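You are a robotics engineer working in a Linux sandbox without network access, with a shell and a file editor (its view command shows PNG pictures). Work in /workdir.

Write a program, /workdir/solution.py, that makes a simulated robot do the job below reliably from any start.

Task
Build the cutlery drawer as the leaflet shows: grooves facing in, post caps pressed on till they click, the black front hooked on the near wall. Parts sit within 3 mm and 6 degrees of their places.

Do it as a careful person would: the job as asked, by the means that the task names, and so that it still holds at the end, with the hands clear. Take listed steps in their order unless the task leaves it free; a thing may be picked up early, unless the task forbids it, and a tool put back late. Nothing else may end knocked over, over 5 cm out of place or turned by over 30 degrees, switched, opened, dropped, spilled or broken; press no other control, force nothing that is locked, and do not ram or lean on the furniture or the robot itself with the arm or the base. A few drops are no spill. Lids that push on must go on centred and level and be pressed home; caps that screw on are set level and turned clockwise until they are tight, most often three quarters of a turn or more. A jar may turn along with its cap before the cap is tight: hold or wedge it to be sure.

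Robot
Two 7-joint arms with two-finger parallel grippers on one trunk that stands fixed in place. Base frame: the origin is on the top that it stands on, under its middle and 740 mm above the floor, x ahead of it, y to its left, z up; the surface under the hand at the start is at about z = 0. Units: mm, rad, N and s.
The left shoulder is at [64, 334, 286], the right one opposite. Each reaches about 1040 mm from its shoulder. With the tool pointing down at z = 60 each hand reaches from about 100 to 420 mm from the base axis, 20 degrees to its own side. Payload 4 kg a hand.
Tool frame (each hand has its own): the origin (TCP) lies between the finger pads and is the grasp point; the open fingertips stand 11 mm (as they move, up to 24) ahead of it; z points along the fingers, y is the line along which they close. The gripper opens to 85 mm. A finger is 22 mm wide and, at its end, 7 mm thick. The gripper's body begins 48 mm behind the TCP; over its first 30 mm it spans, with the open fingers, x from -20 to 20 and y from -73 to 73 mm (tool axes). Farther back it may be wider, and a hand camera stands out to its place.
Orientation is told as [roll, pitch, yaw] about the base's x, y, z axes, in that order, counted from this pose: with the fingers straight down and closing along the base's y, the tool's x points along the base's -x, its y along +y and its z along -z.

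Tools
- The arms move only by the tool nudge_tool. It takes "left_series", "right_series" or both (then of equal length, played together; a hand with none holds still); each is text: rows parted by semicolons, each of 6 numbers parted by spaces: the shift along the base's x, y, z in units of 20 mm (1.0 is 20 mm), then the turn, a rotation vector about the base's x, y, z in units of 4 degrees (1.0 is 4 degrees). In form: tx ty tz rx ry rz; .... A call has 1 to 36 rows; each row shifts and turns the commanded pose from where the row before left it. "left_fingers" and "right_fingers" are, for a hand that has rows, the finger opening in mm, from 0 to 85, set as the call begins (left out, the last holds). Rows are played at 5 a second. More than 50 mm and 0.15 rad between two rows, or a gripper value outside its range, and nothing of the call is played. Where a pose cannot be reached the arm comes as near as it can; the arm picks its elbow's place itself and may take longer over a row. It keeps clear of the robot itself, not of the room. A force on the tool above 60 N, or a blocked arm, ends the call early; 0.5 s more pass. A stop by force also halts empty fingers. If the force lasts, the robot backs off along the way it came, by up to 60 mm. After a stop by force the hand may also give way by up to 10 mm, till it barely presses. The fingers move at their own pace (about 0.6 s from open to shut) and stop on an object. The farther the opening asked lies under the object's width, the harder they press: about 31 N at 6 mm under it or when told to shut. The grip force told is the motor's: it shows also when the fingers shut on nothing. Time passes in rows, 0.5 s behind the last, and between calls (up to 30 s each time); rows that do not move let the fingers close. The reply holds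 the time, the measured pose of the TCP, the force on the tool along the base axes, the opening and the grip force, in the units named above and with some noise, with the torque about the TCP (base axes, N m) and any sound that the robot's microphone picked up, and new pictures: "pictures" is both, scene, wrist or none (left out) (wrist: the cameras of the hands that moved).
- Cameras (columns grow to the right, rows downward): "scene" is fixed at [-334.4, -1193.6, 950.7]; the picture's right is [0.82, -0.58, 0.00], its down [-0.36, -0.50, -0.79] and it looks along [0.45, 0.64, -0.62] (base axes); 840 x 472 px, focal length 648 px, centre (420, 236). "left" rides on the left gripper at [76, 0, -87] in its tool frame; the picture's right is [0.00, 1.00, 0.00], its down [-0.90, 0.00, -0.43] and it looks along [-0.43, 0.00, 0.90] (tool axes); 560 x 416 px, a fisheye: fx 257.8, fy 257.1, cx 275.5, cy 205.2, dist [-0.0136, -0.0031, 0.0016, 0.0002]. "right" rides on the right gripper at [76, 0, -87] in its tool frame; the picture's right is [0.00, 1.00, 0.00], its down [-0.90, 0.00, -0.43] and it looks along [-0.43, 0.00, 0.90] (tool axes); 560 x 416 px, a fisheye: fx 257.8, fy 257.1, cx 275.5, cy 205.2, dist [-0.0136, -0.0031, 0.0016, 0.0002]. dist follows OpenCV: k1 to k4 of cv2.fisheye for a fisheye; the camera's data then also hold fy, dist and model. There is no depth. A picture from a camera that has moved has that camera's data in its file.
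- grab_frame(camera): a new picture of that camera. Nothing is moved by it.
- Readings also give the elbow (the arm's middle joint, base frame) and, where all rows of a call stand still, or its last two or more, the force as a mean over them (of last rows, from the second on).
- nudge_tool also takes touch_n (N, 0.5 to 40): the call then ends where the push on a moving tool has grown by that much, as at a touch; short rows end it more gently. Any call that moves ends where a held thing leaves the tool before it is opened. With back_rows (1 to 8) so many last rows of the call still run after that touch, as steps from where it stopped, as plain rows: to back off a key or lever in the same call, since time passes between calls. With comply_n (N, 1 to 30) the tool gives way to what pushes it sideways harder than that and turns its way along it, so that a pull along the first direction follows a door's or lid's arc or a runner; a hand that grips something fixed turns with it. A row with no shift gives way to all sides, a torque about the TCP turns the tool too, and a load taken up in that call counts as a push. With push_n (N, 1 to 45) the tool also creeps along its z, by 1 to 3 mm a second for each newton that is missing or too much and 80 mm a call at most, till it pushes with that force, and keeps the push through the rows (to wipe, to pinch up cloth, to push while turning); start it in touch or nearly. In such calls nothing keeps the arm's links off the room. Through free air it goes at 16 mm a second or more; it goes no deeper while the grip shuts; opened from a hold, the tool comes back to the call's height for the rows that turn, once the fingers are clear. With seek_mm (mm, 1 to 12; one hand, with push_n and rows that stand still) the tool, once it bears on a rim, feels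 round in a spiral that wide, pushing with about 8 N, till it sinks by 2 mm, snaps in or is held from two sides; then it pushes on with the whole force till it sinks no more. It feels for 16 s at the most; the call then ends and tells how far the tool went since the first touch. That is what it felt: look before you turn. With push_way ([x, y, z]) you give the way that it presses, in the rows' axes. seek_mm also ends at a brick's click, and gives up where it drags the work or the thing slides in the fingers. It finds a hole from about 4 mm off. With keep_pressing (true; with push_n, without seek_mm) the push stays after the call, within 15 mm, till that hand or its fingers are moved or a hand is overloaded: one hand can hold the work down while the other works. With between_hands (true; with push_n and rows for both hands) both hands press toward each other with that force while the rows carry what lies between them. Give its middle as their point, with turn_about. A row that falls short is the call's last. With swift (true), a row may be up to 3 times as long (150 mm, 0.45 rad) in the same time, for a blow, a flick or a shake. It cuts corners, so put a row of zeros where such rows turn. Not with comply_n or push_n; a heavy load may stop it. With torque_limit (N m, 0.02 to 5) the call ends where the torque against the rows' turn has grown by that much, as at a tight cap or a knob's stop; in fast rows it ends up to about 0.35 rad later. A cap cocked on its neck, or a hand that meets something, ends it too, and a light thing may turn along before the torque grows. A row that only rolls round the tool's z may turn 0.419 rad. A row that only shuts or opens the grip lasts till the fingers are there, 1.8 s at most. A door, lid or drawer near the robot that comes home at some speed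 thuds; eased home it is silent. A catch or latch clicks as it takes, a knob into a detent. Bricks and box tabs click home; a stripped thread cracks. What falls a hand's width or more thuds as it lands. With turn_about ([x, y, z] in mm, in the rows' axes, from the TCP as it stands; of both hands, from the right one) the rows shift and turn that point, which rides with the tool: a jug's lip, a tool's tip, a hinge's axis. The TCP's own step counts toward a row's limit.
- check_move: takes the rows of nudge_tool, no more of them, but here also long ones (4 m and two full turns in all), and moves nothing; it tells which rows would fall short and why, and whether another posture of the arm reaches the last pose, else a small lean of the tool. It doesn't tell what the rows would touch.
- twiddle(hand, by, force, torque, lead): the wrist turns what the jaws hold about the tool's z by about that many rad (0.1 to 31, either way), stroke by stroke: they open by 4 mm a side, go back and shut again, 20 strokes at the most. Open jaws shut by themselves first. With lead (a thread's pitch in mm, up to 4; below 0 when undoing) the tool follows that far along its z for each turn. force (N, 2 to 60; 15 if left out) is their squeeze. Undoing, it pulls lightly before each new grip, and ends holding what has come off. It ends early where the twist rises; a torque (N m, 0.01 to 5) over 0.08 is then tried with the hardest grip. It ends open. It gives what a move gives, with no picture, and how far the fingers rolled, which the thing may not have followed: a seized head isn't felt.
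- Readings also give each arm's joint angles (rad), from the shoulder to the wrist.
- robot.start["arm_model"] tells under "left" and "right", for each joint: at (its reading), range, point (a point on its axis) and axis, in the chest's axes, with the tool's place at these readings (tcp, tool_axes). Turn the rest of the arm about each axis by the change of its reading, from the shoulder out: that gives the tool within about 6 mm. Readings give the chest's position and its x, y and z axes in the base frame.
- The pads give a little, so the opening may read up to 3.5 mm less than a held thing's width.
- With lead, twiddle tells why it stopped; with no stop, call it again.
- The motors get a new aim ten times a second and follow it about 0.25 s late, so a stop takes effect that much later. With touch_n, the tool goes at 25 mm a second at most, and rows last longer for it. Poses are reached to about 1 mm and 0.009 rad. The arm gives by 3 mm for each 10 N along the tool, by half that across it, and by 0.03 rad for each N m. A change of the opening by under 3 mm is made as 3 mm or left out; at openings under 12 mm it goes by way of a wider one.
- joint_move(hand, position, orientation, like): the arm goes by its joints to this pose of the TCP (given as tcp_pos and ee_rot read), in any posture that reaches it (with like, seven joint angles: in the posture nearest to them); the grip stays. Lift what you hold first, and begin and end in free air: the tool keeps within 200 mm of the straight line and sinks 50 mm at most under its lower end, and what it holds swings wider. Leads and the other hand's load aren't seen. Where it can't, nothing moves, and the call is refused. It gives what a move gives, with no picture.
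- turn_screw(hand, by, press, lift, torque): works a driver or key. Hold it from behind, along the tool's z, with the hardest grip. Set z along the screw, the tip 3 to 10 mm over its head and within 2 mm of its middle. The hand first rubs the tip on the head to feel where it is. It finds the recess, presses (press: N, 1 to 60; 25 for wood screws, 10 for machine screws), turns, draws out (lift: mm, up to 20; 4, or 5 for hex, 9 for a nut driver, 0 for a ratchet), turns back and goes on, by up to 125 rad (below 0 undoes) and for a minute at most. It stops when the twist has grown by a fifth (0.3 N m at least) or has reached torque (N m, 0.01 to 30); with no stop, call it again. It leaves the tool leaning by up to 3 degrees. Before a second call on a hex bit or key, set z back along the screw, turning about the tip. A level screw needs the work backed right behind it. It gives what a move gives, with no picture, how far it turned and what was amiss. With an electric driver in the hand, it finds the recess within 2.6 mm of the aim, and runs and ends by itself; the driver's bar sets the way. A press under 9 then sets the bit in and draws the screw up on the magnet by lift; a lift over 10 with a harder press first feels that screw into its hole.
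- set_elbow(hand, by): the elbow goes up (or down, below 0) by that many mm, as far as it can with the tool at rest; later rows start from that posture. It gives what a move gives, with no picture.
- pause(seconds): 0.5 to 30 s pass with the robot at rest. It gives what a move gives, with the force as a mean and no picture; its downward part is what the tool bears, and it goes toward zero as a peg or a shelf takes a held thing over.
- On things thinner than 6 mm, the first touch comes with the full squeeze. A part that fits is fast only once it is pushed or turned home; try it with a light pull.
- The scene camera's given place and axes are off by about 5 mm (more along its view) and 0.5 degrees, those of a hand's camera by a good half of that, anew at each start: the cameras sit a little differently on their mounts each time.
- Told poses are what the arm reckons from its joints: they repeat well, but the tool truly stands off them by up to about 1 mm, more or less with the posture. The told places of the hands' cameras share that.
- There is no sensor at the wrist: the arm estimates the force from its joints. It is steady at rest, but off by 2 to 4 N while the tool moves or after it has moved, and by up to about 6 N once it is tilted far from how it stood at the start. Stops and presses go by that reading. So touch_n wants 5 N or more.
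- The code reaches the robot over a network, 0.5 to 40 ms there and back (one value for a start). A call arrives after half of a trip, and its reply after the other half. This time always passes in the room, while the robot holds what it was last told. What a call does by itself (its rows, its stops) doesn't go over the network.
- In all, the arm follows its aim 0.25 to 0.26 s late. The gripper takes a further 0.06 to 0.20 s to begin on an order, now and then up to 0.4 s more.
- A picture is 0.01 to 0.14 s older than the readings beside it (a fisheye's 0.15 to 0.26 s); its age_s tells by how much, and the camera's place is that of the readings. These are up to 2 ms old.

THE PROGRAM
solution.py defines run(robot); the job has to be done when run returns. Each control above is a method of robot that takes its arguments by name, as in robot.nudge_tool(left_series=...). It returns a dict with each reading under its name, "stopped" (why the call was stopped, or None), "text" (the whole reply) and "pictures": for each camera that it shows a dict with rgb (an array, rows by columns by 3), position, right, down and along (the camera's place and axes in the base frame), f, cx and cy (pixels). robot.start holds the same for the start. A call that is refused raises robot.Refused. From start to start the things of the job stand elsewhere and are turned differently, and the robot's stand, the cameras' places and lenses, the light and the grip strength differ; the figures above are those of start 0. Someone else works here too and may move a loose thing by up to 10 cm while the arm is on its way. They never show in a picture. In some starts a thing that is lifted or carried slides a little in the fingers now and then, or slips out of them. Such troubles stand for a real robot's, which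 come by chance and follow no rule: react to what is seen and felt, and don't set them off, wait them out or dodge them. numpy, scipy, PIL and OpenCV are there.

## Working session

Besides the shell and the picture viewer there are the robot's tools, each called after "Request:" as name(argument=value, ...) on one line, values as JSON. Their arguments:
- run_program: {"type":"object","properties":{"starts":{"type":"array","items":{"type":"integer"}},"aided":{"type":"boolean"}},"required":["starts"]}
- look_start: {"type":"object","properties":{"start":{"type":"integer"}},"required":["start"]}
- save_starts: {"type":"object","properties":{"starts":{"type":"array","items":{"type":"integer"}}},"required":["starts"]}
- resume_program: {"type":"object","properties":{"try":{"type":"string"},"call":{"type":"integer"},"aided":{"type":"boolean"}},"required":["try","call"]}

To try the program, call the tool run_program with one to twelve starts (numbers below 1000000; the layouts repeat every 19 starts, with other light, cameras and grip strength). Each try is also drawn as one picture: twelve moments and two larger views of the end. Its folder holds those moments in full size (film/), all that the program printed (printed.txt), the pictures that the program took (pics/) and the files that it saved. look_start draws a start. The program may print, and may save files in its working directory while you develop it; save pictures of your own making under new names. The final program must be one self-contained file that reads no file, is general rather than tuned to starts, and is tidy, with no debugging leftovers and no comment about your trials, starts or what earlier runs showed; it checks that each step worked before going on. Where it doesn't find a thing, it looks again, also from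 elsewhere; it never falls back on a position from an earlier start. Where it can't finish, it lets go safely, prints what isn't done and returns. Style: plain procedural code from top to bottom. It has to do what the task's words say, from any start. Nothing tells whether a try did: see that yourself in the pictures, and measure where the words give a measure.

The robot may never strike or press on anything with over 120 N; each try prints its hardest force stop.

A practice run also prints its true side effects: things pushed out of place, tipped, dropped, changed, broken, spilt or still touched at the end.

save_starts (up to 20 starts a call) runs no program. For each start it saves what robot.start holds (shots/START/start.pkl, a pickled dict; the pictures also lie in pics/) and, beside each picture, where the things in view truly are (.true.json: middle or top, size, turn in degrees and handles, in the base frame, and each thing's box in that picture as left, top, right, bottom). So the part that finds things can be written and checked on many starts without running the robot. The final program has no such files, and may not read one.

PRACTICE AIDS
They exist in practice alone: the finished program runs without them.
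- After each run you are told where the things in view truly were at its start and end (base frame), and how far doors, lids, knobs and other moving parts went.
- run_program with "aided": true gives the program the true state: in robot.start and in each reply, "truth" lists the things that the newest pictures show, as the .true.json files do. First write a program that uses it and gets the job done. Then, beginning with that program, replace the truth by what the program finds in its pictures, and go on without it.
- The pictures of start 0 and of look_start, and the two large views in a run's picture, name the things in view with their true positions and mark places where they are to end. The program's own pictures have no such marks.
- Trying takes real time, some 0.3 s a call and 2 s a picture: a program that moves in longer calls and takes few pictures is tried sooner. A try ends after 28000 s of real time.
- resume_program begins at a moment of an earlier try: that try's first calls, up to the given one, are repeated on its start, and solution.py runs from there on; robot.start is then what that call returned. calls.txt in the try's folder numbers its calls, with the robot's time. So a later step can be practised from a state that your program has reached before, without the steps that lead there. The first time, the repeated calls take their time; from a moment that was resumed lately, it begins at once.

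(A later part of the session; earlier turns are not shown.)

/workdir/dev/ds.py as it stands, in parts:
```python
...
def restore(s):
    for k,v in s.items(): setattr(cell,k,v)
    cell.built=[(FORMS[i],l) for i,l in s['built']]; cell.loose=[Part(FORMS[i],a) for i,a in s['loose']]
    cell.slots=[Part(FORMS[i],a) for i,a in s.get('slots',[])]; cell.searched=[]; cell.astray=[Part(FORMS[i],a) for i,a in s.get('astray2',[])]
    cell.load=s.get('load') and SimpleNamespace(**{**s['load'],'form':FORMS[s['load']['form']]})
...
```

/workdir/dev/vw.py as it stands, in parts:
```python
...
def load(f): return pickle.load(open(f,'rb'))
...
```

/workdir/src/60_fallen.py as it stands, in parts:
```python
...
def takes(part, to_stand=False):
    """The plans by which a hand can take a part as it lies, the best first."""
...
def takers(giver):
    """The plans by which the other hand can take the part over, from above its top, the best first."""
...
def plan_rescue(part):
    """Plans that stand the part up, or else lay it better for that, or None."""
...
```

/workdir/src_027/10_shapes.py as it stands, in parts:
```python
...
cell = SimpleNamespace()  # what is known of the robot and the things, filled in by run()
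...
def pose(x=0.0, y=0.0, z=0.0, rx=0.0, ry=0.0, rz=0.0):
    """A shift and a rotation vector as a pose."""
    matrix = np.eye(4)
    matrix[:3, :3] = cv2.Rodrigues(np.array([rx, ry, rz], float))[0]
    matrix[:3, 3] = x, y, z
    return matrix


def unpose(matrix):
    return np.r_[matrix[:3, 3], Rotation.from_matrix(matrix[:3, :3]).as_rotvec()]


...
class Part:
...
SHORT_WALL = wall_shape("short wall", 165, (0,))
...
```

Request:
run_program(starts=[141,146,147,148,149,150,151,152,153,154,155,156], aided=false)

```text
start 141: the program ran to its end; ended at 1122 s after 581 calls; force stops 0; side effects: none; picture: runs/028_start141/film.png
truly, at the start (base frame, mm): long drawer wall middle [290.0, 45.0, 34.0], turned -90.0 degrees; short drawer wall middle [260.0, -480.0, 34.0], turned 180.0 degrees; drawer bin middle [413.0, -540.0, 28.0], turned -84.0 degrees; long drawer wall middle [345.0, 45.0, 34.0], turned -90.0 degrees; short drawer wall middle [260.0, -524.0, 34.0], turned 180.0 degrees; drawer bin middle [253.0, -754.0, 28.0], turned -67.0 degrees; long divider middle [400.0, 45.0, 25.0], turned -90.0 degrees; cross divider middle [260.0, -568.0, 25.0], turned 0.0 degrees; cross divider middle [260.0, -612.0, 25.0], turned 0.0 degrees; cross divider middle [260.0, -656.0, 25.0], turned 0.0 degrees; hook-on drawer front middle [212.0, 45.0, 44.0], turned -90.0 degrees; post cap middle [142.0, -183.0, 8.0], turned -72.0 degrees; post cap middle [208.0, -260.0, 8.0], turned -95.0 degrees; post cap middle [127.0, -231.0, 8.0], turned -22.0 degrees; post cap middle [138.0, -389.0, 8.0], turned 156.0 degrees; drawer leaflet middle [584.0, 16.0, 133.0], turned -91.0 degrees
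truly, at the end (base frame, mm): long drawer wall middle [430.0, -281.0, 42.0], turned -90.0 degrees; short drawer wall middle [339.0, -411.0, 42.0], turned -180.0 degrees; drawer bin middle [384.0, -313.0, 40.0], turned -90.0 degrees; long drawer wall middle [249.0, -280.0, 42.0], turned 90.0 degrees; short drawer wall middle [340.0, -151.0, 42.0], turned 0.0 degrees; drawer bin middle [296.0, -249.0, 40.0], turned -90.0 degrees; long divider middle [340.0, -281.0, 33.0], turned -90.0 degrees; cross divider middle [339.0, -345.0, 33.0], turned 0.0 degrees; cross divider middle [340.0, -281.0, 33.0], turned 180.0 degrees; cross divider middle [340.0, -217.0, 33.0], turned 0.0 degrees; hook-on drawer front middle [226.0, -282.0, 48.0], turned -90.0 degrees; post cap middle [250.0, -411.0, 80.0], turned -163.0 degrees; post cap middle [249.0, -151.0, 80.0], turned -95.0 degrees; post cap middle [429.0, -151.0, 80.0], turned 40.0 degrees; post cap middle [430.0, -411.0, 80.0], turned 126.0 degrees; gooseneck spout middle [425.0, 489.0, 95.0], turned 0.0 degrees
Setback: the short wall is not in the fingers
Setback: the cross divider is not in the fingers
Setback: the cross divider has slid in the fingers
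Setback: the cross divider has slid in the fingers
The drawer is built.

start 146: the program ran to its end; ended at 890 s after 442 calls; force stops 0; side effects: none; picture: runs/028_start146/film.png
truly, at the start (base frame, mm): long drawer wall middle [340.0, 495.0, 34.0], turned -90.0 degrees; short drawer wall middle [310.0, -30.0, 34.0], turned 180.0 degrees; drawer bin middle [462.0, -76.0, 28.0], turned 19.0 degrees; long drawer wall middle [395.0, 495.0, 34.0], turned -90.0 degrees; short drawer wall middle [310.0, -74.0, 34.0], turned 180.0 degrees; drawer bin middle [346.0, -304.0, 28.0], turned 165.0 degrees; long divider middle [450.0, 495.0, 25.0], turned -90.0 degrees; cross divider middle [310.0, -118.0, 25.0], turned 0.0 degrees; cross divider middle [310.0, -162.0, 25.0], turned 0.0 degrees; cross divider middle [310.0, -206.0, 25.0], turned 0.0 degrees; hook-on drawer front middle [262.0, 495.0, 44.0], turned -90.0 degrees; post cap middle [193.0, 260.0, 8.0], turned -90.0 degrees; post cap middle [171.0, 165.0, 8.0], turned -93.0 degrees; post cap middle [242.0, 152.0, 8.0], turned -122.0 degrees; post cap middle [260.0, 219.0, 8.0], turned -4.0 degrees; drawer leaflet middle [636.0, 378.0, 133.0], turned -93.0 degrees
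truly, at the end (base frame, mm): long drawer wall middle [300.0, 170.0, 42.0], turned 90.0 degrees; short drawer wall middle [390.0, 40.0, 42.0], turned -180.0 degrees; drawer bin middle [346.0, 202.0, 40.0], turned 90.0 degrees; long drawer wall middle [481.0, 171.0, 42.0], turned -90.0 degrees; short drawer wall middle [391.0, 301.0, 42.0], turned 0.0 degrees; drawer bin middle [435.0, 140.0, 40.0], turned -90.0 degrees; long divider middle [391.0, 170.0, 33.0], turned -90.0 degrees; cross divider middle [390.0, 171.0, 33.0], turned 0.0 degrees; cross divider middle [390.0, 107.0, 33.0], turned 0.0 degrees; cross divider middle [391.0, 235.0, 33.0], turned 0.0 degrees; hook-on drawer front middle [277.0, 171.0, 48.0], turned -90.0 degrees; post cap middle [301.0, 40.0, 80.0], turned -120.0 degrees; post cap middle [300.0, 300.0, 80.0], turned -153.0 degrees; post cap middle [480.0, 301.0, 80.0], turned -92.0 degrees; post cap middle [481.0, 41.0, 80.0], turned -35.0 degrees; side sprayer middle [473.0, 800.0, 73.0], turned -90.0 degrees
The drawer is built.

start 147: the program ran to its end; ended at 1001 s after 505 calls; force stops 0; side effects: none; picture: runs/028_start147/film.png
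truly, at the start (base frame, mm): long drawer wall middle [340.0, 495.0, 34.0], turned -90.0 degrees; short drawer wall middle [310.0, -30.0, 34.0], turned 180.0 degrees; drawer bin middle [464.0, -33.0, 28.0], turned 12.0 degrees; long drawer wall middle [395.0, 495.0, 34.0], turned -90.0 degrees; short drawer wall middle [310.0, -74.0, 34.0], turned 180.0 degrees; drawer bin middle [465.0, -249.0, 28.0], turned 111.0 degrees; long divider middle [450.0, 495.0, 25.0], turned -90.0 degrees; cross divider middle [310.0, -118.0, 25.0], turned 0.0 degrees; cross divider middle [310.0, -162.0, 25.0], turned 0.0 degrees; cross divider middle [310.0, -206.0, 25.0], turned 0.0 degrees; hook-on drawer front middle [262.0, 495.0, 44.0], turned -90.0 degrees; post cap middle [249.0, 251.0, 8.0], turned 123.0 degrees; post cap middle [189.0, 267.0, 8.0], turned -90.0 degrees; post cap middle [220.0, 162.0, 8.0], turned 25.0 degrees; post cap middle [230.0, 90.0, 8.0], turned -97.0 degrees; drawer bottom middle [390.0, 170.0, 40.0], turned -90.0 degrees
truly, at the end (base frame, mm): long drawer wall middle [299.0, 170.0, 42.0], turned 90.0 degrees; short drawer wall middle [388.0, 39.0, 42.0], turned 180.0 degrees; drawer bin middle [346.0, 201.0, 40.0], turned 90.0 degrees; long drawer wall middle [480.0, 169.0, 42.0], turned -90.0 degrees; short drawer wall middle [391.0, 299.0, 42.0], turned 0.0 degrees; drawer bin middle [434.0, 138.0, 40.0], turned 90.0 degrees; long divider middle [390.0, 169.0, 33.0], turned -91.0 degrees; cross divider middle [389.0, 105.0, 33.0], turned 0.0 degrees; cross divider middle [390.0, 233.0, 33.0], turned 0.0 degrees; cross divider middle [390.0, 170.0, 33.0], turned 0.0 degrees; hook-on drawer front middle [276.0, 170.0, 48.0], turned -90.0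 degrees; post cap middle [299.0, 40.0, 80.0], turned 134.0 degrees; post cap middle [300.0, 300.0, 80.0], turned -119.0 degrees; post cap middle [479.0, 39.0, 80.0], turned -9.0 degrees; post cap middle [480.0, 299.0, 80.0], turned -40.0 degrees; side sprayer middle [473.0, 800.0, 73.0], turned -90.0 degrees
Setback: the short wall does not go into its place
Setback: the cross divider does not go into its place
The drawer is built.

start 148: the program ran to its end; ended at 1051 s after 526 calls; force stops 0; side effects: none; picture: runs/028_start148/film.png
truly, at the start (base frame, mm): long drawer wall middle [289.0, 77.0, 34.0], turned -89.0 degrees; short drawer wall middle [260.0, -480.0, 34.0], turned 180.0 degrees; drawer bin middle [399.0, -509.0, 28.0], turned 11.0 degrees; long drawer wall middle [345.0, 45.0, 34.0], turned -90.0 degrees; short drawer wall middle [260.0, -524.0, 34.0], turned 180.0 degrees; drawer bin middle [256.0, -790.0, 28.0], turned 1.0 degrees; long divider middle [400.0, 45.0, 25.0], turned -90.0 degrees; cross divider middle [260.0, -568.0, 25.0], turned 0.0 degrees; cross divider middle [260.0, -612.0, 25.0], turned 0.0 degrees; cross divider middle [260.0, -656.0, 25.0], turned 0.0 degrees; hook-on drawer front middle [212.0, 45.0, 44.0], turned -90.0 degrees; post cap middle [125.0, -190.0, 8.0], turned 103.0 degrees; post cap middle [199.0, -155.0, 8.0], turned 52.0 degrees; post cap middle [189.0, -210.0, 8.0], turned -100.0 degrees; post cap middle [167.0, -315.0, 8.0], turned -95.0 degrees; drawer leaflet middle [573.0, 3.0, 133.0], turned -95.0 degrees
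truly, at the end (base frame, mm): long drawer wall middle [431.0, -280.0, 42.0], turned -90.0 degrees; short drawer wall middle [339.0, -410.0, 42.0], turned 180.0 degrees; drawer bin middle [298.0, -249.0, 40.0], turned 90.0 degrees; long drawer wall middle [250.0, -280.0, 42.0], turned 90.0 degrees; short drawer wall middle [342.0, -150.0, 42.0], turned 0.0 degrees; drawer bin middle [385.0, -312.0, 40.0], turned 90.0 degrees; long divider middle [340.0, -280.0, 33.0], turned -91.0 degrees; cross divider middle [341.0, -216.0, 33.0], turned 0.0 degrees; cross divider middle [341.0, -280.0, 33.0], turned 0.0 degrees; cross divider middle [340.0, -345.0, 33.0], turned 0.0 degrees; hook-on drawer front middle [227.0, -280.0, 48.0], turned -90.0 degrees; post cap middle [250.0, -410.0, 80.0], turned 12.0 degrees; post cap middle [430.0, -410.0, 80.0], turned -4.0 degrees; post cap middle [251.0, -150.0, 80.0], turned -103.0 degrees; post cap middle [431.0, -150.0, 80.0], turned -71.0 degrees; gooseneck spout middle [425.0, 489.0, 95.0], turned 0.0 degrees
Setback: the bin is not in the fingers
The drawer is built.

start 149: the program ran to its end; ended at 967 s after 503 calls; force stops 0; side effects: none; picture: runs/028_start149/film.png
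truly, at the start (base frame, mm): long drawer wall middle [340.0, 495.0, 34.0], turned -90.0 degrees; short drawer wall middle [310.0, -30.0, 34.0], turned 180.0 degrees; drawer bin middle [465.0, -97.0, 28.0], turned 104.0 degrees; long drawer wall middle [505.0, 517.0, 30.0], turned -89.0 degrees; short drawer wall middle [310.0, -74.0, 34.0], turned 180.0 degrees; drawer bin middle [448.0, -201.0, 28.0], turned 11.0 degrees; long divider middle [450.0, 495.0, 25.0], turned -90.0 degrees; cross divider middle [310.0, -118.0, 25.0], turned 0.0 degrees; cross divider middle [310.0, -162.0, 25.0], turned 0.0 degrees; cross divider middle [310.0, -206.0, 25.0], turned 0.0 degrees; hook-on drawer front middle [262.0, 495.0, 44.0], turned -90.0 degrees; post cap middle [172.0, 246.0, 8.0], turned 3.0 degrees; post cap middle [167.0, 183.0, 8.0], turned -116.0 degrees; post cap middle [198.0, 130.0, 8.0], turned -112.0 degrees; post cap middle [257.0, 29.0, 8.0], turned 84.0 degrees; side sprayer middle [473.0, 800.0, 73.0], turned -90.0 degrees
truly, at the end (base frame, mm): long drawer wall middle [299.0, 171.0, 42.0], turned 90.0 degrees; short drawer wall middle [389.0, 40.0, 42.0], turned -180.0 degrees; drawer bin middle [345.0, 204.0, 40.0], turned 90.0 degrees; long drawer wall middle [480.0, 171.0, 42.0], turned -90.0 degrees; short drawer wall middle [389.0, 300.0, 42.0], turned 0.0 degrees; drawer bin middle [434.0, 140.0, 40.0], turned 90.0 degrees; long divider middle [389.0, 171.0, 33.0], turned -90.0 degrees; cross divider middle [389.0, 235.0, 33.0], turned 0.0 degrees; cross divider middle [389.0, 171.0, 33.0], turned 0.0 degrees; cross divider middle [390.0, 106.0, 33.0], turned 0.0 degrees; hook-on drawer front middle [275.0, 170.0, 47.0], turned -90.0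 degrees; post cap middle [300.0, 40.0, 80.0], turned -24.0 degrees; post cap middle [299.0, 300.0, 80.0], turned 152.0 degrees; post cap middle [480.0, 40.0, 80.0], turned -142.0 degrees; post cap middle [479.0, 300.0, 80.0], turned 139.0 degrees; side sprayer middle [473.0, 800.0, 73.0], turned -90.0 degrees
Setback: the long divider has slid in the fingers
Setback: the bin is not in the fingers
The drawer is built.

start 150: the program ran to its end; ended at 1013 s after 499 calls; force stops 0; side effects: none; picture: runs/028_start150/film.png
truly, at the start (base frame, mm): long drawer wall middle [340.0, 495.0, 34.0], turned -90.0 degrees; short drawer wall middle [310.0, -30.0, 34.0], turned 180.0 degrees; drawer bin middle [122.0, 74.0, 28.0], turned -18.0 degrees; long drawer wall middle [395.0, 495.0, 34.0], turned -90.0 degrees; short drawer wall middle [310.0, -74.0, 34.0], turned 180.0 degrees; drawer bin middle [452.0, -292.0, 28.0], turned -74.0 degrees; long divider middle [450.0, 495.0, 25.0], turned -90.0 degrees; cross divider middle [310.0, -118.0, 25.0], turned 0.0 degrees; cross divider middle [310.0, -162.0, 25.0], turned 0.0 degrees; cross divider middle [310.0, -206.0, 25.0], turned 0.0 degrees; hook-on drawer front middle [262.0, 495.0, 44.0], turned -90.0 degrees; post cap middle [223.0, 282.0, 8.0], turned 40.0 degrees; post cap middle [215.0, 230.0, 8.0], turned -7.0 degrees; post cap middle [256.0, 138.0, 8.0], turned -107.0 degrees; post cap middle [216.0, 84.0, 8.0], turned -68.0 degrees; drawer leaflet middle [632.0, 463.0, 133.0], turned -89.0 degrees
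truly, at the end (base frame, mm): long drawer wall middle [299.0, 170.0, 42.0], turned 90.0 degrees; short drawer wall middle [389.0, 39.0, 42.0], turned -180.0 degrees; drawer bin middle [345.0, 201.0, 40.0], turned 91.0 degrees; long drawer wall middle [480.0, 169.0, 42.0], turned -90.0 degrees; short drawer wall middle [389.0, 300.0, 42.0], turned 0.0 degrees; drawer bin middle [433.0, 139.0, 40.0], turned -90.0 degrees; long divider middle [389.0, 169.0, 33.0], turned -90.0 degrees; cross divider middle [389.0, 234.0, 33.0], turned 0.0 degrees; cross divider middle [389.0, 106.0, 33.0], turned 0.0 degrees; cross divider middle [389.0, 170.0, 33.0], turned 0.0 degrees; hook-on drawer front middle [275.0, 170.0, 47.0], turned -90.0 degrees; post cap middle [480.0, 40.0, 80.0], turned 6.0 degrees; post cap middle [299.0, 300.0, 80.0], turned -38.0 degrees; post cap middle [300.0, 40.0, 80.0], turned -107.0 degrees; post cap middle [479.0, 300.0, 80.0], turned -8.0 degrees; side sprayer middle [473.0, 800.0, 73.0], turned -90.0 degrees
Setback: the post cap is not in the fingers
The drawer is built.

start 151: the program ran to its end; ended at 907 s after 454 calls; force stops 0; side effects: none; picture: runs/028_start151/film.png
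truly, at the start (base frame, mm): long drawer wall middle [290.0, 45.0, 34.0], turned -90.0 degrees; short drawer wall middle [260.0, -480.0, 34.0], turned 180.0 degrees; drawer bin middle [414.0, -518.0, 28.0], turned 13.0 degrees; long drawer wall middle [345.0, 45.0, 34.0], turned -90.0 degrees; short drawer wall middle [260.0, -524.0, 34.0], turned 180.0 degrees; drawer bin middle [408.0, -734.0, 28.0], turned -149.0 degrees; long divider middle [400.0, 45.0, 25.0], turned -90.0 degrees; cross divider middle [260.0, -568.0, 25.0], turned 0.0 degrees; cross divider middle [260.0, -612.0, 25.0], turned 0.0 degrees; cross divider middle [260.0, -656.0, 25.0], turned 0.0 degrees; hook-on drawer front middle [212.0, 45.0, 44.0], turned -90.0 degrees; post cap middle [154.0, -163.0, 8.0], turned -162.0 degrees; post cap middle [202.0, -158.0, 8.0], turned -86.0 degrees; post cap middle [162.0, -265.0, 8.0], turned 36.0 degrees; post cap middle [150.0, -328.0, 8.0], turned -76.0 degrees; drawer leaflet middle [584.0, -20.0, 133.0], turned -90.0 degrees
truly, at the end (base frame, mm): long drawer wall middle [430.0, -281.0, 42.0], turned -90.0 degrees; short drawer wall middle [340.0, -151.0, 42.0], turned 0.0 degrees; drawer bin middle [296.0, -249.0, 40.0], turned 90.0 degrees; long drawer wall middle [249.0, -280.0, 42.0], turned 90.0 degrees; short drawer wall middle [338.0, -411.0, 42.0], turned -180.0 degrees; drawer bin middle [382.0, -313.0, 40.0], turned -90.0 degrees; long divider middle [339.0, -281.0, 33.0], turned -90.0 degrees; cross divider middle [340.0, -217.0, 33.0], turned 0.0 degrees; cross divider middle [339.0, -281.0, 33.0], turned 0.0 degrees; cross divider middle [339.0, -345.0, 33.0], turned 0.0 degrees; hook-on drawer front middle [225.0, -282.0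, 47.0], turned -90.0 degrees; post cap middle [249.0, -411.0, 80.0], turned 137.0 degrees; post cap middle [429.0, -411.0, 80.0], turned -145.0 degrees; post cap middle [249.0, -151.0, 80.0], turned 35.0 degrees; post cap middle [429.0, -151.0, 80.0], turned -18.0 degrees; gooseneck spout middle [425.0, 489.0, 95.0], turned 0.0 degrees
The drawer is built.

start 152: the program ran to its end; ended at 1059 s after 538 calls; force stops 0; side effects: none; picture: runs/028_start152/film.png
truly, at the start (base frame, mm): long drawer wall middle [290.0, 45.0, 34.0], turned -90.0 degrees; short drawer wall middle [260.0, -480.0, 34.0], turned 180.0 degrees; drawer bin middle [404.0, -544.0, 28.0], turned 1.0 degrees; long drawer wall middle [345.0, 45.0, 34.0], turned -90.0 degrees; short drawer wall middle [260.0, -524.0, 34.0], turned 180.0 degrees; drawer bin middle [317.0, -754.0, 28.0], turned -170.0 degrees; long divider middle [400.0, 45.0, 25.0], turned -90.0 degrees; cross divider middle [260.0, -568.0, 25.0], turned 0.0 degrees; cross divider middle [260.0, -612.0, 25.0], turned 0.0 degrees; cross divider middle [260.0, -656.0, 25.0], turned 0.0 degrees; hook-on drawer front middle [212.0, 45.0, 44.0], turned -90.0 degrees; post cap middle [183.0, -135.0, 8.0], turned -37.0 degrees; post cap middle [167.0, -263.0, 8.0], turned -142.0 degrees; post cap middle [129.0, -199.0, 8.0], turned -96.0 degrees; post cap middle [155.0, -422.0, 8.0], turned -99.0 degrees; drawer leaflet middle [602.0, -77.0, 133.0], turned -91.0 degrees
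truly, at the end (base frame, mm): long drawer wall middle [431.0, -281.0, 42.0], turned -90.0 degrees; short drawer wall middle [340.0, -410.0, 42.0], turned 180.0 degrees; drawer bin middle [297.0, -249.0, 40.0], turned 90.0 degrees; long drawer wall middle [250.0, -280.0, 42.0], turned 90.0 degrees; short drawer wall middle [342.0, -150.0, 42.0], turned 0.0 degrees; drawer bin middle [385.0, -314.0, 40.0], turned -90.0 degrees; long divider middle [341.0, -281.0, 33.0], turned -90.0 degrees; cross divider middle [341.0, -281.0, 33.0], turned 0.0 degrees; cross divider middle [340.0, -345.0, 33.0], turned 0.0 degrees; cross divider middle [341.0, -217.0, 33.0], turned -1.0 degrees; hook-on drawer front middle [226.0, -281.0, 48.0], turned -90.0 degrees; post cap middle [430.0, -410.0, 80.0], turned -127.0 degrees; post cap middle [430.0, -150.0, 80.0], turned -118.0 degrees; post cap middle [250.0, -150.0, 80.0], turned -97.0 degrees; post cap middle [250.0, -410.0, 80.0], turned -72.0 degrees; gooseneck spout middle [425.0, 489.0, 95.0], turned 0.0 degrees
Setback: the cross divider has slid in the fingers
Setback: the post cap is not in the fingers
The drawer is built.

start 153: the program ran to its end; ended at 832 s after 421 calls; force stops 0; side effects: none; picture: runs/028_start153/film.png
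truly, at the start (base frame, mm): long drawer wall middle [340.0, 495.0, 34.0], turned -90.0 degrees; short drawer wall middle [310.0, -30.0, 34.0], turned 180.0 degrees; drawer bin middle [274.0, -301.0, 28.0], turned 138.0 degrees; long drawer wall middle [395.0, 495.0, 34.0], turned -90.0 degrees; short drawer wall middle [310.0, -74.0, 34.0], turned 180.0 degrees; drawer bin middle [441.0, -243.0, 28.0], turned 180.0 degrees; long divider middle [450.0, 495.0, 25.0], turned -90.0 degrees; cross divider middle [310.0, -118.0, 25.0], turned 0.0 degrees; cross divider middle [310.0, -162.0, 25.0], turned 0.0 degrees; cross divider middle [310.0, -206.0, 25.0], turned 0.0 degrees; hook-on drawer front middle [262.0, 495.0, 44.0], turned -90.0 degrees; post cap middle [219.0, 272.0, 8.0], turned -124.0 degrees; post cap middle [186.0, 219.0, 8.0], turned -121.0 degrees; post cap middle [162.0, 147.0, 8.0], turned 109.0 degrees; post cap middle [223.0, 170.0, 8.0], turned 23.0 degrees; side sprayer middle [473.0, 800.0, 73.0], turned -90.0 degrees
truly, at the end (base frame, mm): long drawer wall middle [301.0, 168.0, 42.0], turned 90.0 degrees; short drawer wall middle [324.0, -2.0, 20.0], turned 0.0 degrees; drawer bin middle [274.0, -301.0, 28.0], turned 138.0 degrees; long drawer wall middle [481.0, 171.0, 42.0], turned -90.0 degrees; short drawer wall middle [390.0, 300.0, 42.0], turned 0.0 degrees; drawer bin middle [441.0, -243.0, 28.0], turned 180.0 degrees; long divider middle [450.0, 495.0, 25.0], turned -90.0 degrees; cross divider middle [310.0, -118.0, 25.0], turned 0.0 degrees; cross divider middle [310.0, -162.0, 25.0], turned 0.0 degrees; cross divider middle [310.0, -206.0, 25.0], turned 0.0 degrees; hook-on drawer front middle [262.0, 495.0, 44.0],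 turned -90.0 degrees; post cap middle [219.0, 272.0, 8.0], turned -124.0 degrees; post cap middle [186.0, 219.0, 8.0], turned -121.0 degrees; post cap middle [162.0, 147.0, 8.0], turned 109.0 degrees; post cap middle [223.0, 170.0, 8.0], turned 23.0 degrees; side sprayer middle [473.0, 800.0, 73.0], turned -90.0 degrees
Setback: the long wall is not in the fingers
Setback: the short wall is not in the fingers
Setback: the left hand did not get there (stopped in row 8 (left hand): the held thing left the tool; the commanded pose is now the measured one)
Setback: the short wall is not in the fingers
Setback: no hand can stand the fallen short wall up
Setback: no hand can stand the fallen short wall up
Setback: no hand can stand the fallen short wall up
Setback: no hand can stand the fallen short wall up
Setback: no hand can stand the fallen short wall up
Setback: no hand can stand the fallen short wall up
Setback: no hand can stand the fallen short wall up
Setback: no hand can stand the fallen short wall up
Setback: no hand can stand the fallen short wall up
Not done: no hand can stand the fallen short wall up
Not built in: short wall, long divider, cross divider, cross divider, cross divider, bin, bin, post cap, post cap, post cap, post cap, front

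start 154: the program ran to its end; ended at 913 s after 459 calls; force stops 0; side effects: none; picture: runs/028_start154/film.png
truly, at the start (base frame, mm): long drawer wall middle [290.0, 45.0, 34.0], turned -90.0 degrees; short drawer wall middle [260.0, -480.0, 34.0], turned 180.0 degrees; drawer bin middle [282.0, -768.0, 28.0], turned 160.0 degrees; long drawer wall middle [345.0, 45.0, 34.0], turned -90.0 degrees; short drawer wall middle [260.0, -524.0, 34.0], turned 180.0 degrees; drawer bin middle [400.0, -728.0, 28.0], turned -41.0 degrees; long divider middle [400.0, 45.0, 25.0], turned -90.0 degrees; cross divider middle [260.0, -568.0, 25.0], turned 0.0 degrees; cross divider middle [260.0, -612.0, 25.0], turned 0.0 degrees; cross divider middle [260.0, -656.0, 25.0], turned 0.0 degrees; hook-on drawer front middle [212.0, 45.0, 44.0], turned -90.0 degrees; post cap middle [152.0, -160.0, 8.0], turned -87.0 degrees; post cap middle [164.0, -234.0, 8.0], turned -113.0 degrees; post cap middle [121.0, -265.0, 8.0], turned -90.0 degrees; post cap middle [186.0, -358.0, 8.0], turned -61.0 degrees; drawer leaflet middle [568.0, 23.0, 133.0], turned -91.0 degrees
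truly, at the end (base frame, mm): long drawer wall middle [430.0, -281.0, 42.0], turned -90.0 degrees; short drawer wall middle [340.0, -410.0, 42.0], turned 180.0 degrees; drawer bin middle [296.0, -250.0, 40.0], turned -90.0 degrees; long drawer wall middle [249.0, -281.0, 42.0], turned 90.0 degrees; short drawer wall middle [340.0, -150.0, 42.0], turned 0.0 degrees; drawer bin middle [384.0, -312.0, 40.0], turned -90.0 degrees; long divider middle [339.0, -281.0, 33.0], turned -90.0 degrees; cross divider middle [340.0, -281.0, 33.0], turned 0.0 degrees; cross divider middle [340.0, -217.0, 33.0], turned 0.0 degrees; cross divider middle [340.0, -345.0, 33.0], turned 0.0 degrees; hook-on drawer front middle [226.0, -281.0, 47.0], turned -90.0 degrees; post cap middle [430.0, -410.0, 80.0], turned -177.0 degrees; post cap middle [250.0, -150.0, 80.0], turned -110.0 degrees; post cap middle [430.0, -150.0, 80.0], turned -60.0 degrees; post cap middle [250.0, -410.0, 80.0], turned -91.0 degrees; gooseneck spout middle [425.0, 489.0, 95.0], turned 0.0 degrees
The drawer is built.

start 155: the program ran to its end; ended at 894 s after 454 calls; force stops 0; side effects: none; picture: runs/028_start155/film.png
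truly, at the start (base frame, mm): long drawer wall middle [290.0, 45.0, 34.0], turned -90.0 degrees; short drawer wall middle [260.0, -480.0, 34.0], turned 180.0 degrees; drawer bin middle [424.0, -491.0, 28.0], turned -11.0 degrees; long drawer wall middle [345.0, 45.0, 34.0], turned -90.0 degrees; short drawer wall middle [260.0, -524.0, 34.0], turned 180.0 degrees; drawer bin middle [387.0, -774.0, 28.0], turned -27.0 degrees; long divider middle [400.0, 45.0, 25.0], turned -90.0 degrees; cross divider middle [260.0, -568.0, 25.0], turned 0.0 degrees; cross divider middle [260.0, -612.0, 25.0], turned 0.0 degrees; cross divider middle [260.0, -656.0, 25.0], turned 0.0 degrees; hook-on drawer front middle [212.0, 45.0, 44.0], turned -90.0 degrees; post cap middle [108.0, -201.0, 8.0], turned -162.0 degrees; post cap middle [195.0, -216.0, 8.0], turned -79.0 degrees; post cap middle [146.0, -303.0, 8.0], turned -84.0 degrees; post cap middle [162.0, -416.0, 8.0], turned -121.0 degrees; drawer leaflet middle [569.0, -70.0, 133.0], turned -94.0 degrees
truly, at the end (base frame, mm): long drawer wall middle [430.0, -280.0, 42.0], turned -90.0 degrees; short drawer wall middle [339.0, -410.0, 42.0], turned 180.0 degrees; drawer bin middle [296.0, -248.0, 40.0], turned 90.0 degrees; long drawer wall middle [249.0, -279.0, 42.0], turned 90.0 degrees; short drawer wall middle [341.0, -150.0, 42.0], turned 0.0 degrees; drawer bin middle [385.0, -311.0, 40.0], turned -90.0 degrees; long divider middle [340.0, -280.0, 33.0], turned -90.0 degrees; cross divider middle [340.0, -279.0, 33.0], turned 0.0 degrees; cross divider middle [339.0, -344.0, 33.0], turned 0.0 degrees; cross divider middle [340.0, -216.0, 33.0], turned 0.0 degrees; hook-on drawer front middle [226.0,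 -280.0, 48.0], turned -90.0 degrees; post cap middle [250.0, -409.0, 80.0], turned 109.0 degrees; post cap middle [250.0, -149.0, 80.0], turned -81.0 degrees; post cap middle [430.0, -150.0, 80.0], turned -28.0 degrees; post cap middle [430.0, -410.0, 80.0], turned -151.0 degrees; gooseneck spout middle [425.0, 489.0, 95.0], turned 0.0 degrees
The drawer is built.

start 156: the program ran to its end; ended at 895 s after 442 calls; force stops 0; side effects: none; picture: runs/028_start156/film.png
truly, at the start (base frame, mm): long drawer wall middle [340.0, 495.0, 34.0], turned -90.0 degrees; short drawer wall middle [310.0, -30.0, 34.0], turned 180.0 degrees; drawer bin middle [442.0, -95.0, 28.0], turned -1.0 degrees; long drawer wall middle [395.0, 495.0, 34.0], turned -90.0 degrees; short drawer wall middle [310.0, -74.0, 34.0], turned 180.0 degrees; drawer bin middle [153.0, -211.0, 28.0], turned -90.0 degrees; long divider middle [450.0, 495.0, 25.0], turned -90.0 degrees; cross divider middle [310.0, -118.0, 25.0], turned 0.0 degrees; cross divider middle [310.0, -162.0, 25.0], turned 0.0 degrees; cross divider middle [310.0, -206.0, 25.0], turned 0.0 degrees; hook-on drawer front middle [262.0, 495.0, 44.0], turned -90.0 degrees; post cap middle [226.0, 284.0, 8.0], turned -103.0 degrees; post cap middle [186.0, 221.0, 8.0], turned -55.0 degrees; post cap middle [260.0, 53.0, 8.0], turned -96.0 degrees; post cap middle [154.0, 131.0, 8.0], turned -96.0 degrees; drawer bottom middle [390.0, 170.0, 40.0], turned -90.0 degrees
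truly, at the end (base frame, mm): long drawer wall middle [299.0, 170.0, 42.0], turned 90.0 degrees; short drawer wall middle [388.0, 39.0, 42.0], turned 180.0 degrees; drawer bin middle [346.0, 202.0, 40.0], turned 90.0 degrees; long drawer wall middle [480.0, 170.0, 42.0], turned -90.0 degrees; short drawer wall middle [389.0, 300.0, 42.0], turned 0.0 degrees; drawer bin middle [434.0, 138.0, 40.0], turned -90.0 degrees; long divider middle [389.0, 170.0, 33.0], turned -90.0 degrees; cross divider middle [389.0, 170.0, 33.0], turned 0.0 degrees; cross divider middle [389.0, 106.0, 33.0], turned 0.0 degrees; cross divider middle [389.0, 234.0, 33.0], turned 0.0 degrees; hook-on drawer front middle [275.0, 170.0, 47.0], turned -90.0 degrees; post cap middle [479.0, 40.0, 80.0], turned -134.0 degrees; post cap middle [299.0, 40.0, 80.0], turned -88.0 degrees; post cap middle [480.0, 300.0, 80.0], turned -9.0 degrees; post cap middle [300.0, 300.0, 80.0], turned -156.0 degrees; side sprayer middle [473.0, 800.0, 73.0], turned -90.0 degrees
The drawer is built.
```

View /workdir/runs/028_start153/film.png

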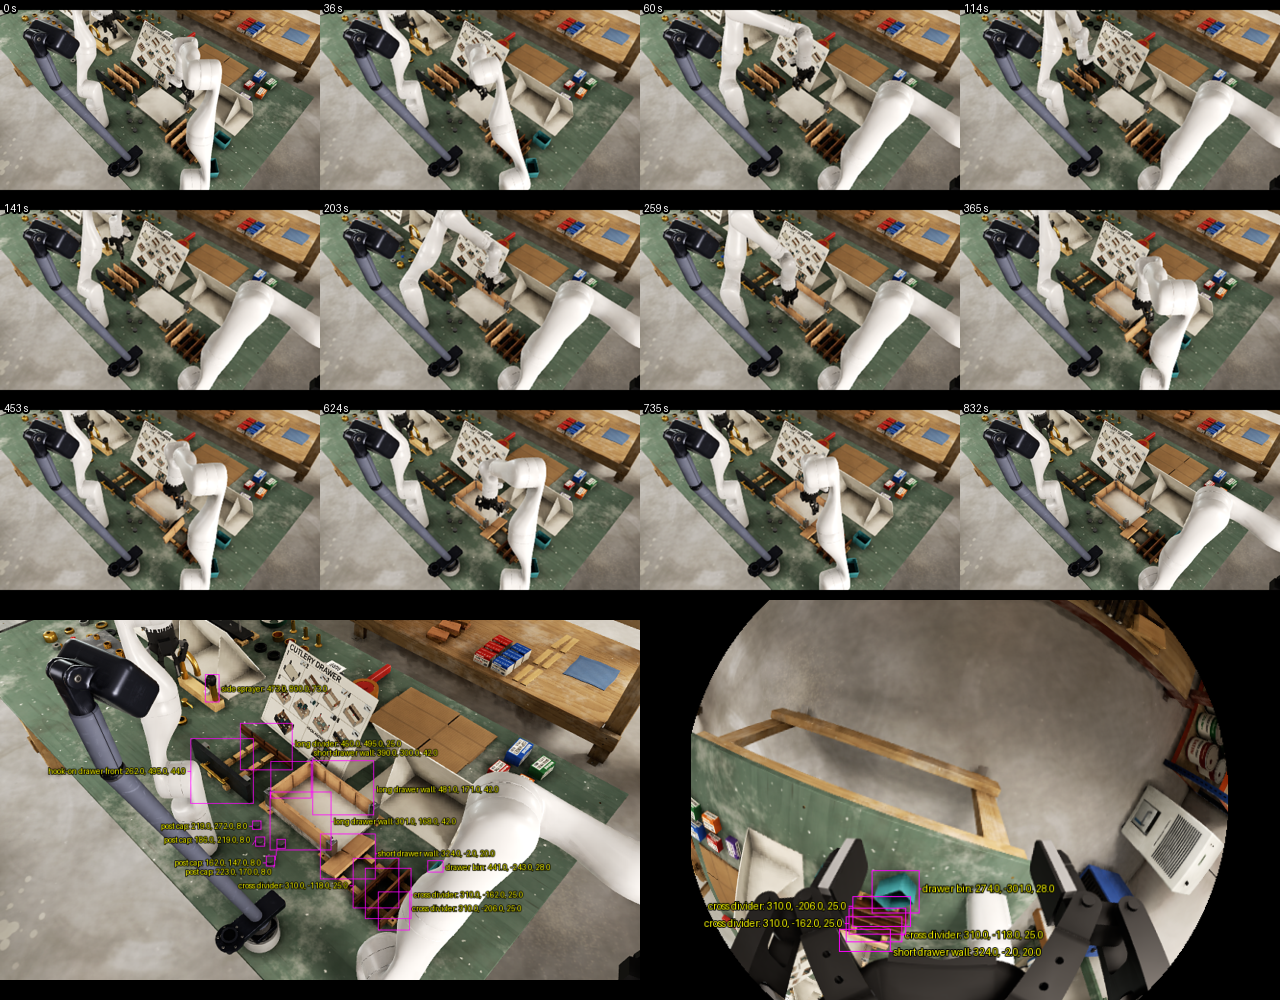

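```bash
cd /workdir; cp solution.py src_027/solution_028.txt; cp -r src src_028; ls runs/028_start153 runs/028_start153/pics | head -30; ls runs/028_start153/pics | wc -l; grep -n -E "left the tool|held" runs/028_start153/calls.txt | cut -c1-200; sed -n 1,5p runs/028_start153/calls.txt | cut -c1-300; wc -l runs/028_start153/calls.txt
```

```text
runs/028_start153:
calls.txt
film
film.png
pics
printed.txt
solution.py

runs/028_start153/pics:
000_left.json
000_left.png
000_right.json
000_right.png
000_scene.json
000_scene.png
007_right.json
007_right.png
013_left.json
013_left.png
018_right.json
018_right.png
020_right.json
020_right.png
024_right.json
024_right.png
028_right.json
028_right.png
031_right.json
031_right.png
041_left.json
196
1 1.4 s nudge_tool
2 2.8 s nudge_tool
3 5.1 s nudge_tool
4 7.3 s nudge_tool
5 9.4 s nudge_tool
421 runs/028_start153/calls.txt
```

```bash
cd /workdir; ls runs/028_start153/pics/*.png | xargs -n1 basename | tr '\n' ' '; python - <<'EOF'
import glob,cv2,numpy as np,json
fs=sorted(glob.glob('runs/028_start153/pics/*.png'))[-4:]
ims=[cv2.imread(f) for f in fs]
G=np.vstack([np.hstack(ims[:2]),np.hstack(ims[2:])])
cv2.imwrite('pics/o153.png',(255*(G/255.)**0.7).astype(np.uint8))
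print(open(fs[-1][:-4]+'.json').read())
EOF
```

```text
000_left.png 000_right.png 000_scene.png 007_right.png 013_left.png 018_right.png 020_right.png 024_right.png 028_right.png 031_right.png 041_left.png 045_left.png 048_left.png 055_left.png 060_left.png 063_left.png 066_left.png 070_left.png 081_left.png 084_left.png 088_left.png 092_left.png 094_left.png 098_left.png 103_left.png 105_left.png 108_left.png 118_left.png 120_left.png 122_left.png 137_left.png 139_left.png 151_left.png 153_left.png 155_left.png 169_left.png 175_left.png 188_left.png 190_left.png 192_left.png 205_left.png 208_left.png 222_right.png 225_right.png 228_right.png 232_right.png 234_right.png 237_right.png 242_right.png 248_right.png 276_right.png 280_right.png 283_right.png 286_right.png 288_right.png 292_right.png 297_right.png 302_right.png 327_right.png 330_right.png 333_right.png 336_right.png 339_right.png 342_right.png 346_right.png 351_right.png 353_right.png 357_right.png 360_right.png 365_right.png 368_right.png 372_right.png 377_right.png 382_right.png 385_right.png 389_right.png 392_right.png 397_right.png 399_right.png 402_right.png 405_right.png 410_right.png 412_right.png 415_right.png 418_right.png 422_right.png 425_right.png 428_right.png 431_right.png 435_right.png 437_right.png 440_right.png 443_right.png 449_right.png 452_right.png 455_right.png 460_right.png 465_right.png {"position": [367.5, -85.2, 251.3], "right": [-0.9831, -0.1826, -0.0038], "down": [-0.1664, 0.8868, 0.4312], "along": [-0.0753, 0.4246, -0.9023], "f": 257.8, "cx": 275.5, "cy": 205.2, "fy": 257.1, "dist": [-0.0136, -0.0031, 0.0016, 0.0002], "model": "fisheye", "age_s": 0.247}
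```

View /workdir/pics/o153.png

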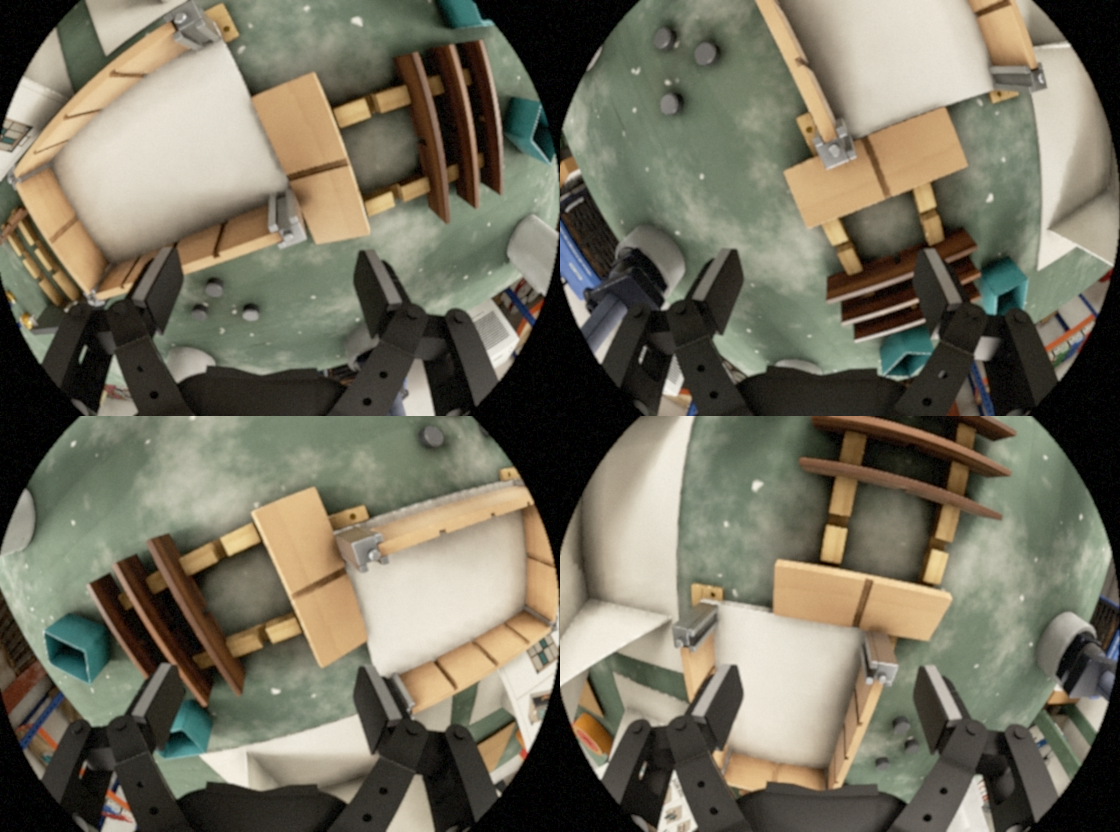

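```bash
cd /workdir/dev; cat > x11.py <<'EOF'
from ds import *
import ds,time
restore(pickle.load(open('/workdir/runs/027_start134/s03.pkl','rb')))
cell.reading={}
print([(f.name,np.round(l[:3,3])) for f,l in cell.built])
cell.loose=[p for p in cell.loose if p.form is not SHORT_WALL]
for p in cell.loose: print(p.form.name,np.round(unpose(p.at),1))
print(np.round(unpose(cell.drawer),1))
for name,rot in (('top to -y',pose(rx=np.pi/2)),('top to +y',pose(rz=np.pi)@pose(rx=np.pi/2))):
  for z in (19,20):
    at=pose(324,-2,z)@rot@pose(z=-30)
    part=Part(SHORT_WALL,at,1.1)
    t=time.time()
    T=list(takes(part))
    print(name,z,len(T),[(p.hand,p.width,np.round(p.grip[:3,3]),round(p.cost,1)) for p in T[:8]])
    print('  takers',[len(list(takers(g))) for g in T[:25]])
    P=plan_rescue(part)
    print('  rescue',P and [(p.hand,p.width,np.round(unpose(p.grip),2),np.round(p.target[:3,3])) for p in P],round(time.time()-t,1))
EOF
OMP_NUM_THREADS=1 python x11.py
```

```text
[('long wall', array([90.,  0., 12.])), ('long wall', array([-90.,   0.,  12.])), ('short wall', array([  0., 130.,  12.]))]
post cap [222.6 169.4  -0.    0.    0.   -0. ]
post cap [161.7 148.4   0.    0.    0.   -0. ]
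post cap [218.4 272.5  -0.    0.    0.   -0. ]
post cap [185.3 219.8  -0.    0.    0.   -0. ]
cross divider [ 310.8 -161.9    4.     0.     0.     0. ]
bin [ 441.5 -242.7    0.2    0.     0.     1.6]
long divider [449.9 494.8   4.1   0.    0.    1.6]
front [264.5 495.5   3.7  -0.   -0.   -1.6]
cross divider [ 310.4 -205.8    4.     0.     0.     0. ]
cross divider [ 311.3 -118.1    4.     0.     0.    -0. ]
bin [ 274.  -301.9    0.2    0.     0.     0.8]
[389.6 170.2   0.4   0.    0.   -0. ]
top to -y 19 60 [('left', np.float64(60.0), array([ 4., 15., 30.]), np.float64(1.9)), ('right', np.float64(60.0), array([ 4., 15., 30.]), np.float64(1.9)), ('left', np.float64(60.0), array([ 5., 18., 30.]), np.float64(2.3)), ('right', np.float64(60.0), array([ 5., 18., 30.]), np.float64(2.3)), ('left', np.float64(60.0), array([ 4., 15., 30.]), np.float64(2.7)), ('right', np.float64(60.0), array([ 4., 15., 30.]), np.float64(2.7)), ('left', np.float64(60.0), array([10., 17., 30.]), np.float64(3.0)), ('right', np.float64(60.0), array([10., 17., 30.]), np.float64(3.0))]
  takers [12, 12, 12, 12, 12, 12, 12, 12, 12, 12, 28, 28, 28, 28, 12, 12, 12, 12, 28, 28, 28, 28, 12, 12, 12]
  rescue [('left', np.float64(60.0), array([ 3.93, 14.68, 30.  ,  1.56, -0.21, -0.21]), array([366.,  31., 142.])), ('right', np.float64(10.0), array([-36.63,   0.  ,  62.22,   3.11,  -0.  ,   0.41]), array([309., -31.,   4.]))] 6.0
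top to -y 20 60 [('left', np.float64(60.0), array([ 4., 15., 30.]), np.float64(1.9)), ('right', np.float64(60.0), array([ 4., 15., 30.]), np.float64(1.9)), ('left', np.float64(60.0), array([ 5., 18., 30.]), np.float64(2.3)), ('right', np.float64(60.0), array([ 5., 18., 30.]), np.float64(2.3)), ('left', np.float64(60.0), array([ 4., 15., 30.]), np.float64(2.7)), ('right', np.float64(60.0), array([ 4., 15., 30.]), np.float64(2.7)), ('left', np.float64(60.0), array([10., 17., 30.]), np.float64(3.0)), ('right', np.float64(60.0), array([10., 17., 30.]), np.float64(3.0))]
  takers [12, 12, 12, 12, 12, 12, 12, 12, 12, 12, 28, 28, 28, 28, 12, 12, 12, 12, 28, 28, 28, 28, 12, 12, 12]
  rescue [('left', np.float64(60.0), array([ 3.93, 14.68, 30.  ,  1.56, -0.21, -0.21]), array([366.,  31., 142.])), ('right', np.float64(10.0), array([-36.63,   0.  ,  62.22,   3.11,  -0.  ,   0.41]), array([309., -31.,   4.]))] 5.0
top to +y 19 60 [('left', np.float64(60.0), array([-4., 15., 30.]), np.float64(1.9)), ('right', np.float64(60.0), array([-4., 15., 30.]), np.float64(1.9)), ('left', np.float64(60.0), array([-5., 18., 30.]), np.float64(2.3)), ('right', np.float64(60.0), array([-5., 18., 30.]), np.float64(2.3)), ('left', np.float64(60.0), array([-4., 15., 30.]), np.float64(2.7)), ('right', np.float64(60.0), array([-4., 15., 30.]), np.float64(2.7)), ('left', np.float64(60.0), array([-10.,  17.,  30.]), np.float64(3.0)), ('right', np.float64(60.0), array([-10.,  17.,  30.]), np.float64(3.0))]
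  takers [12, 12, 12, 12, 12, 12, 12, 12, 12, 12, 28, 28, 28, 28, 12, 12, 12, 12, 28, 28, 28, 28, 12, 12, 12]
  rescue [('left', np.float64(60.0), array([-3.93, 14.68, 30.  , -0.27,  2.08, -2.08]), array([354.,  31., 142.])), ('right', np.float64(10.0), array([36.63,  0.  , 62.22,  3.11,  0.  , -0.41]), array([309., -31.,   4.]))] 5.2
top to +y 20 60 [('left', np.float64(60.0), array([-4., 15., 30.]), np.float64(1.9)), ('right', np.float64(60.0), array([-4., 15., 30.]), np.float64(1.9)), ('left', np.float64(60.0), array([-5., 18., 30.]), np.float64(2.3)), ('right', np.float64(60.0), array([-5., 18., 30.]), np.float64(2.3)), ('left', np.float64(60.0), array([-4., 15., 30.]), np.float64(2.7)), ('right', np.float64(60.0), array([-4., 15., 30.]), np.float64(2.7)), ('left', np.float64(60.0), array([-10.,  17.,  30.]), np.float64(3.0)), ('right', np.float64(60.0), array([-10.,  17.,  30.]), np.float64(3.0))]
  takers [12, 12, 12, 12, 12, 12, 12, 12, 12, 12, 28, 28, 28, 28, 12, 12, 12, 12, 28, 28, 28, 28, 12, 12, 12]
  rescue [('left', np.float64(60.0), array([-3.93, 14.68, 30.  , -0.27,  2.08, -2.08]), array([354.,  31., 142.])), ('right', np.float64(10.0), array([36.63,  0.  , 62.22,  3.11,  0.  , -0.41]), array([309., -31.,   4.]))] 5.2
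```

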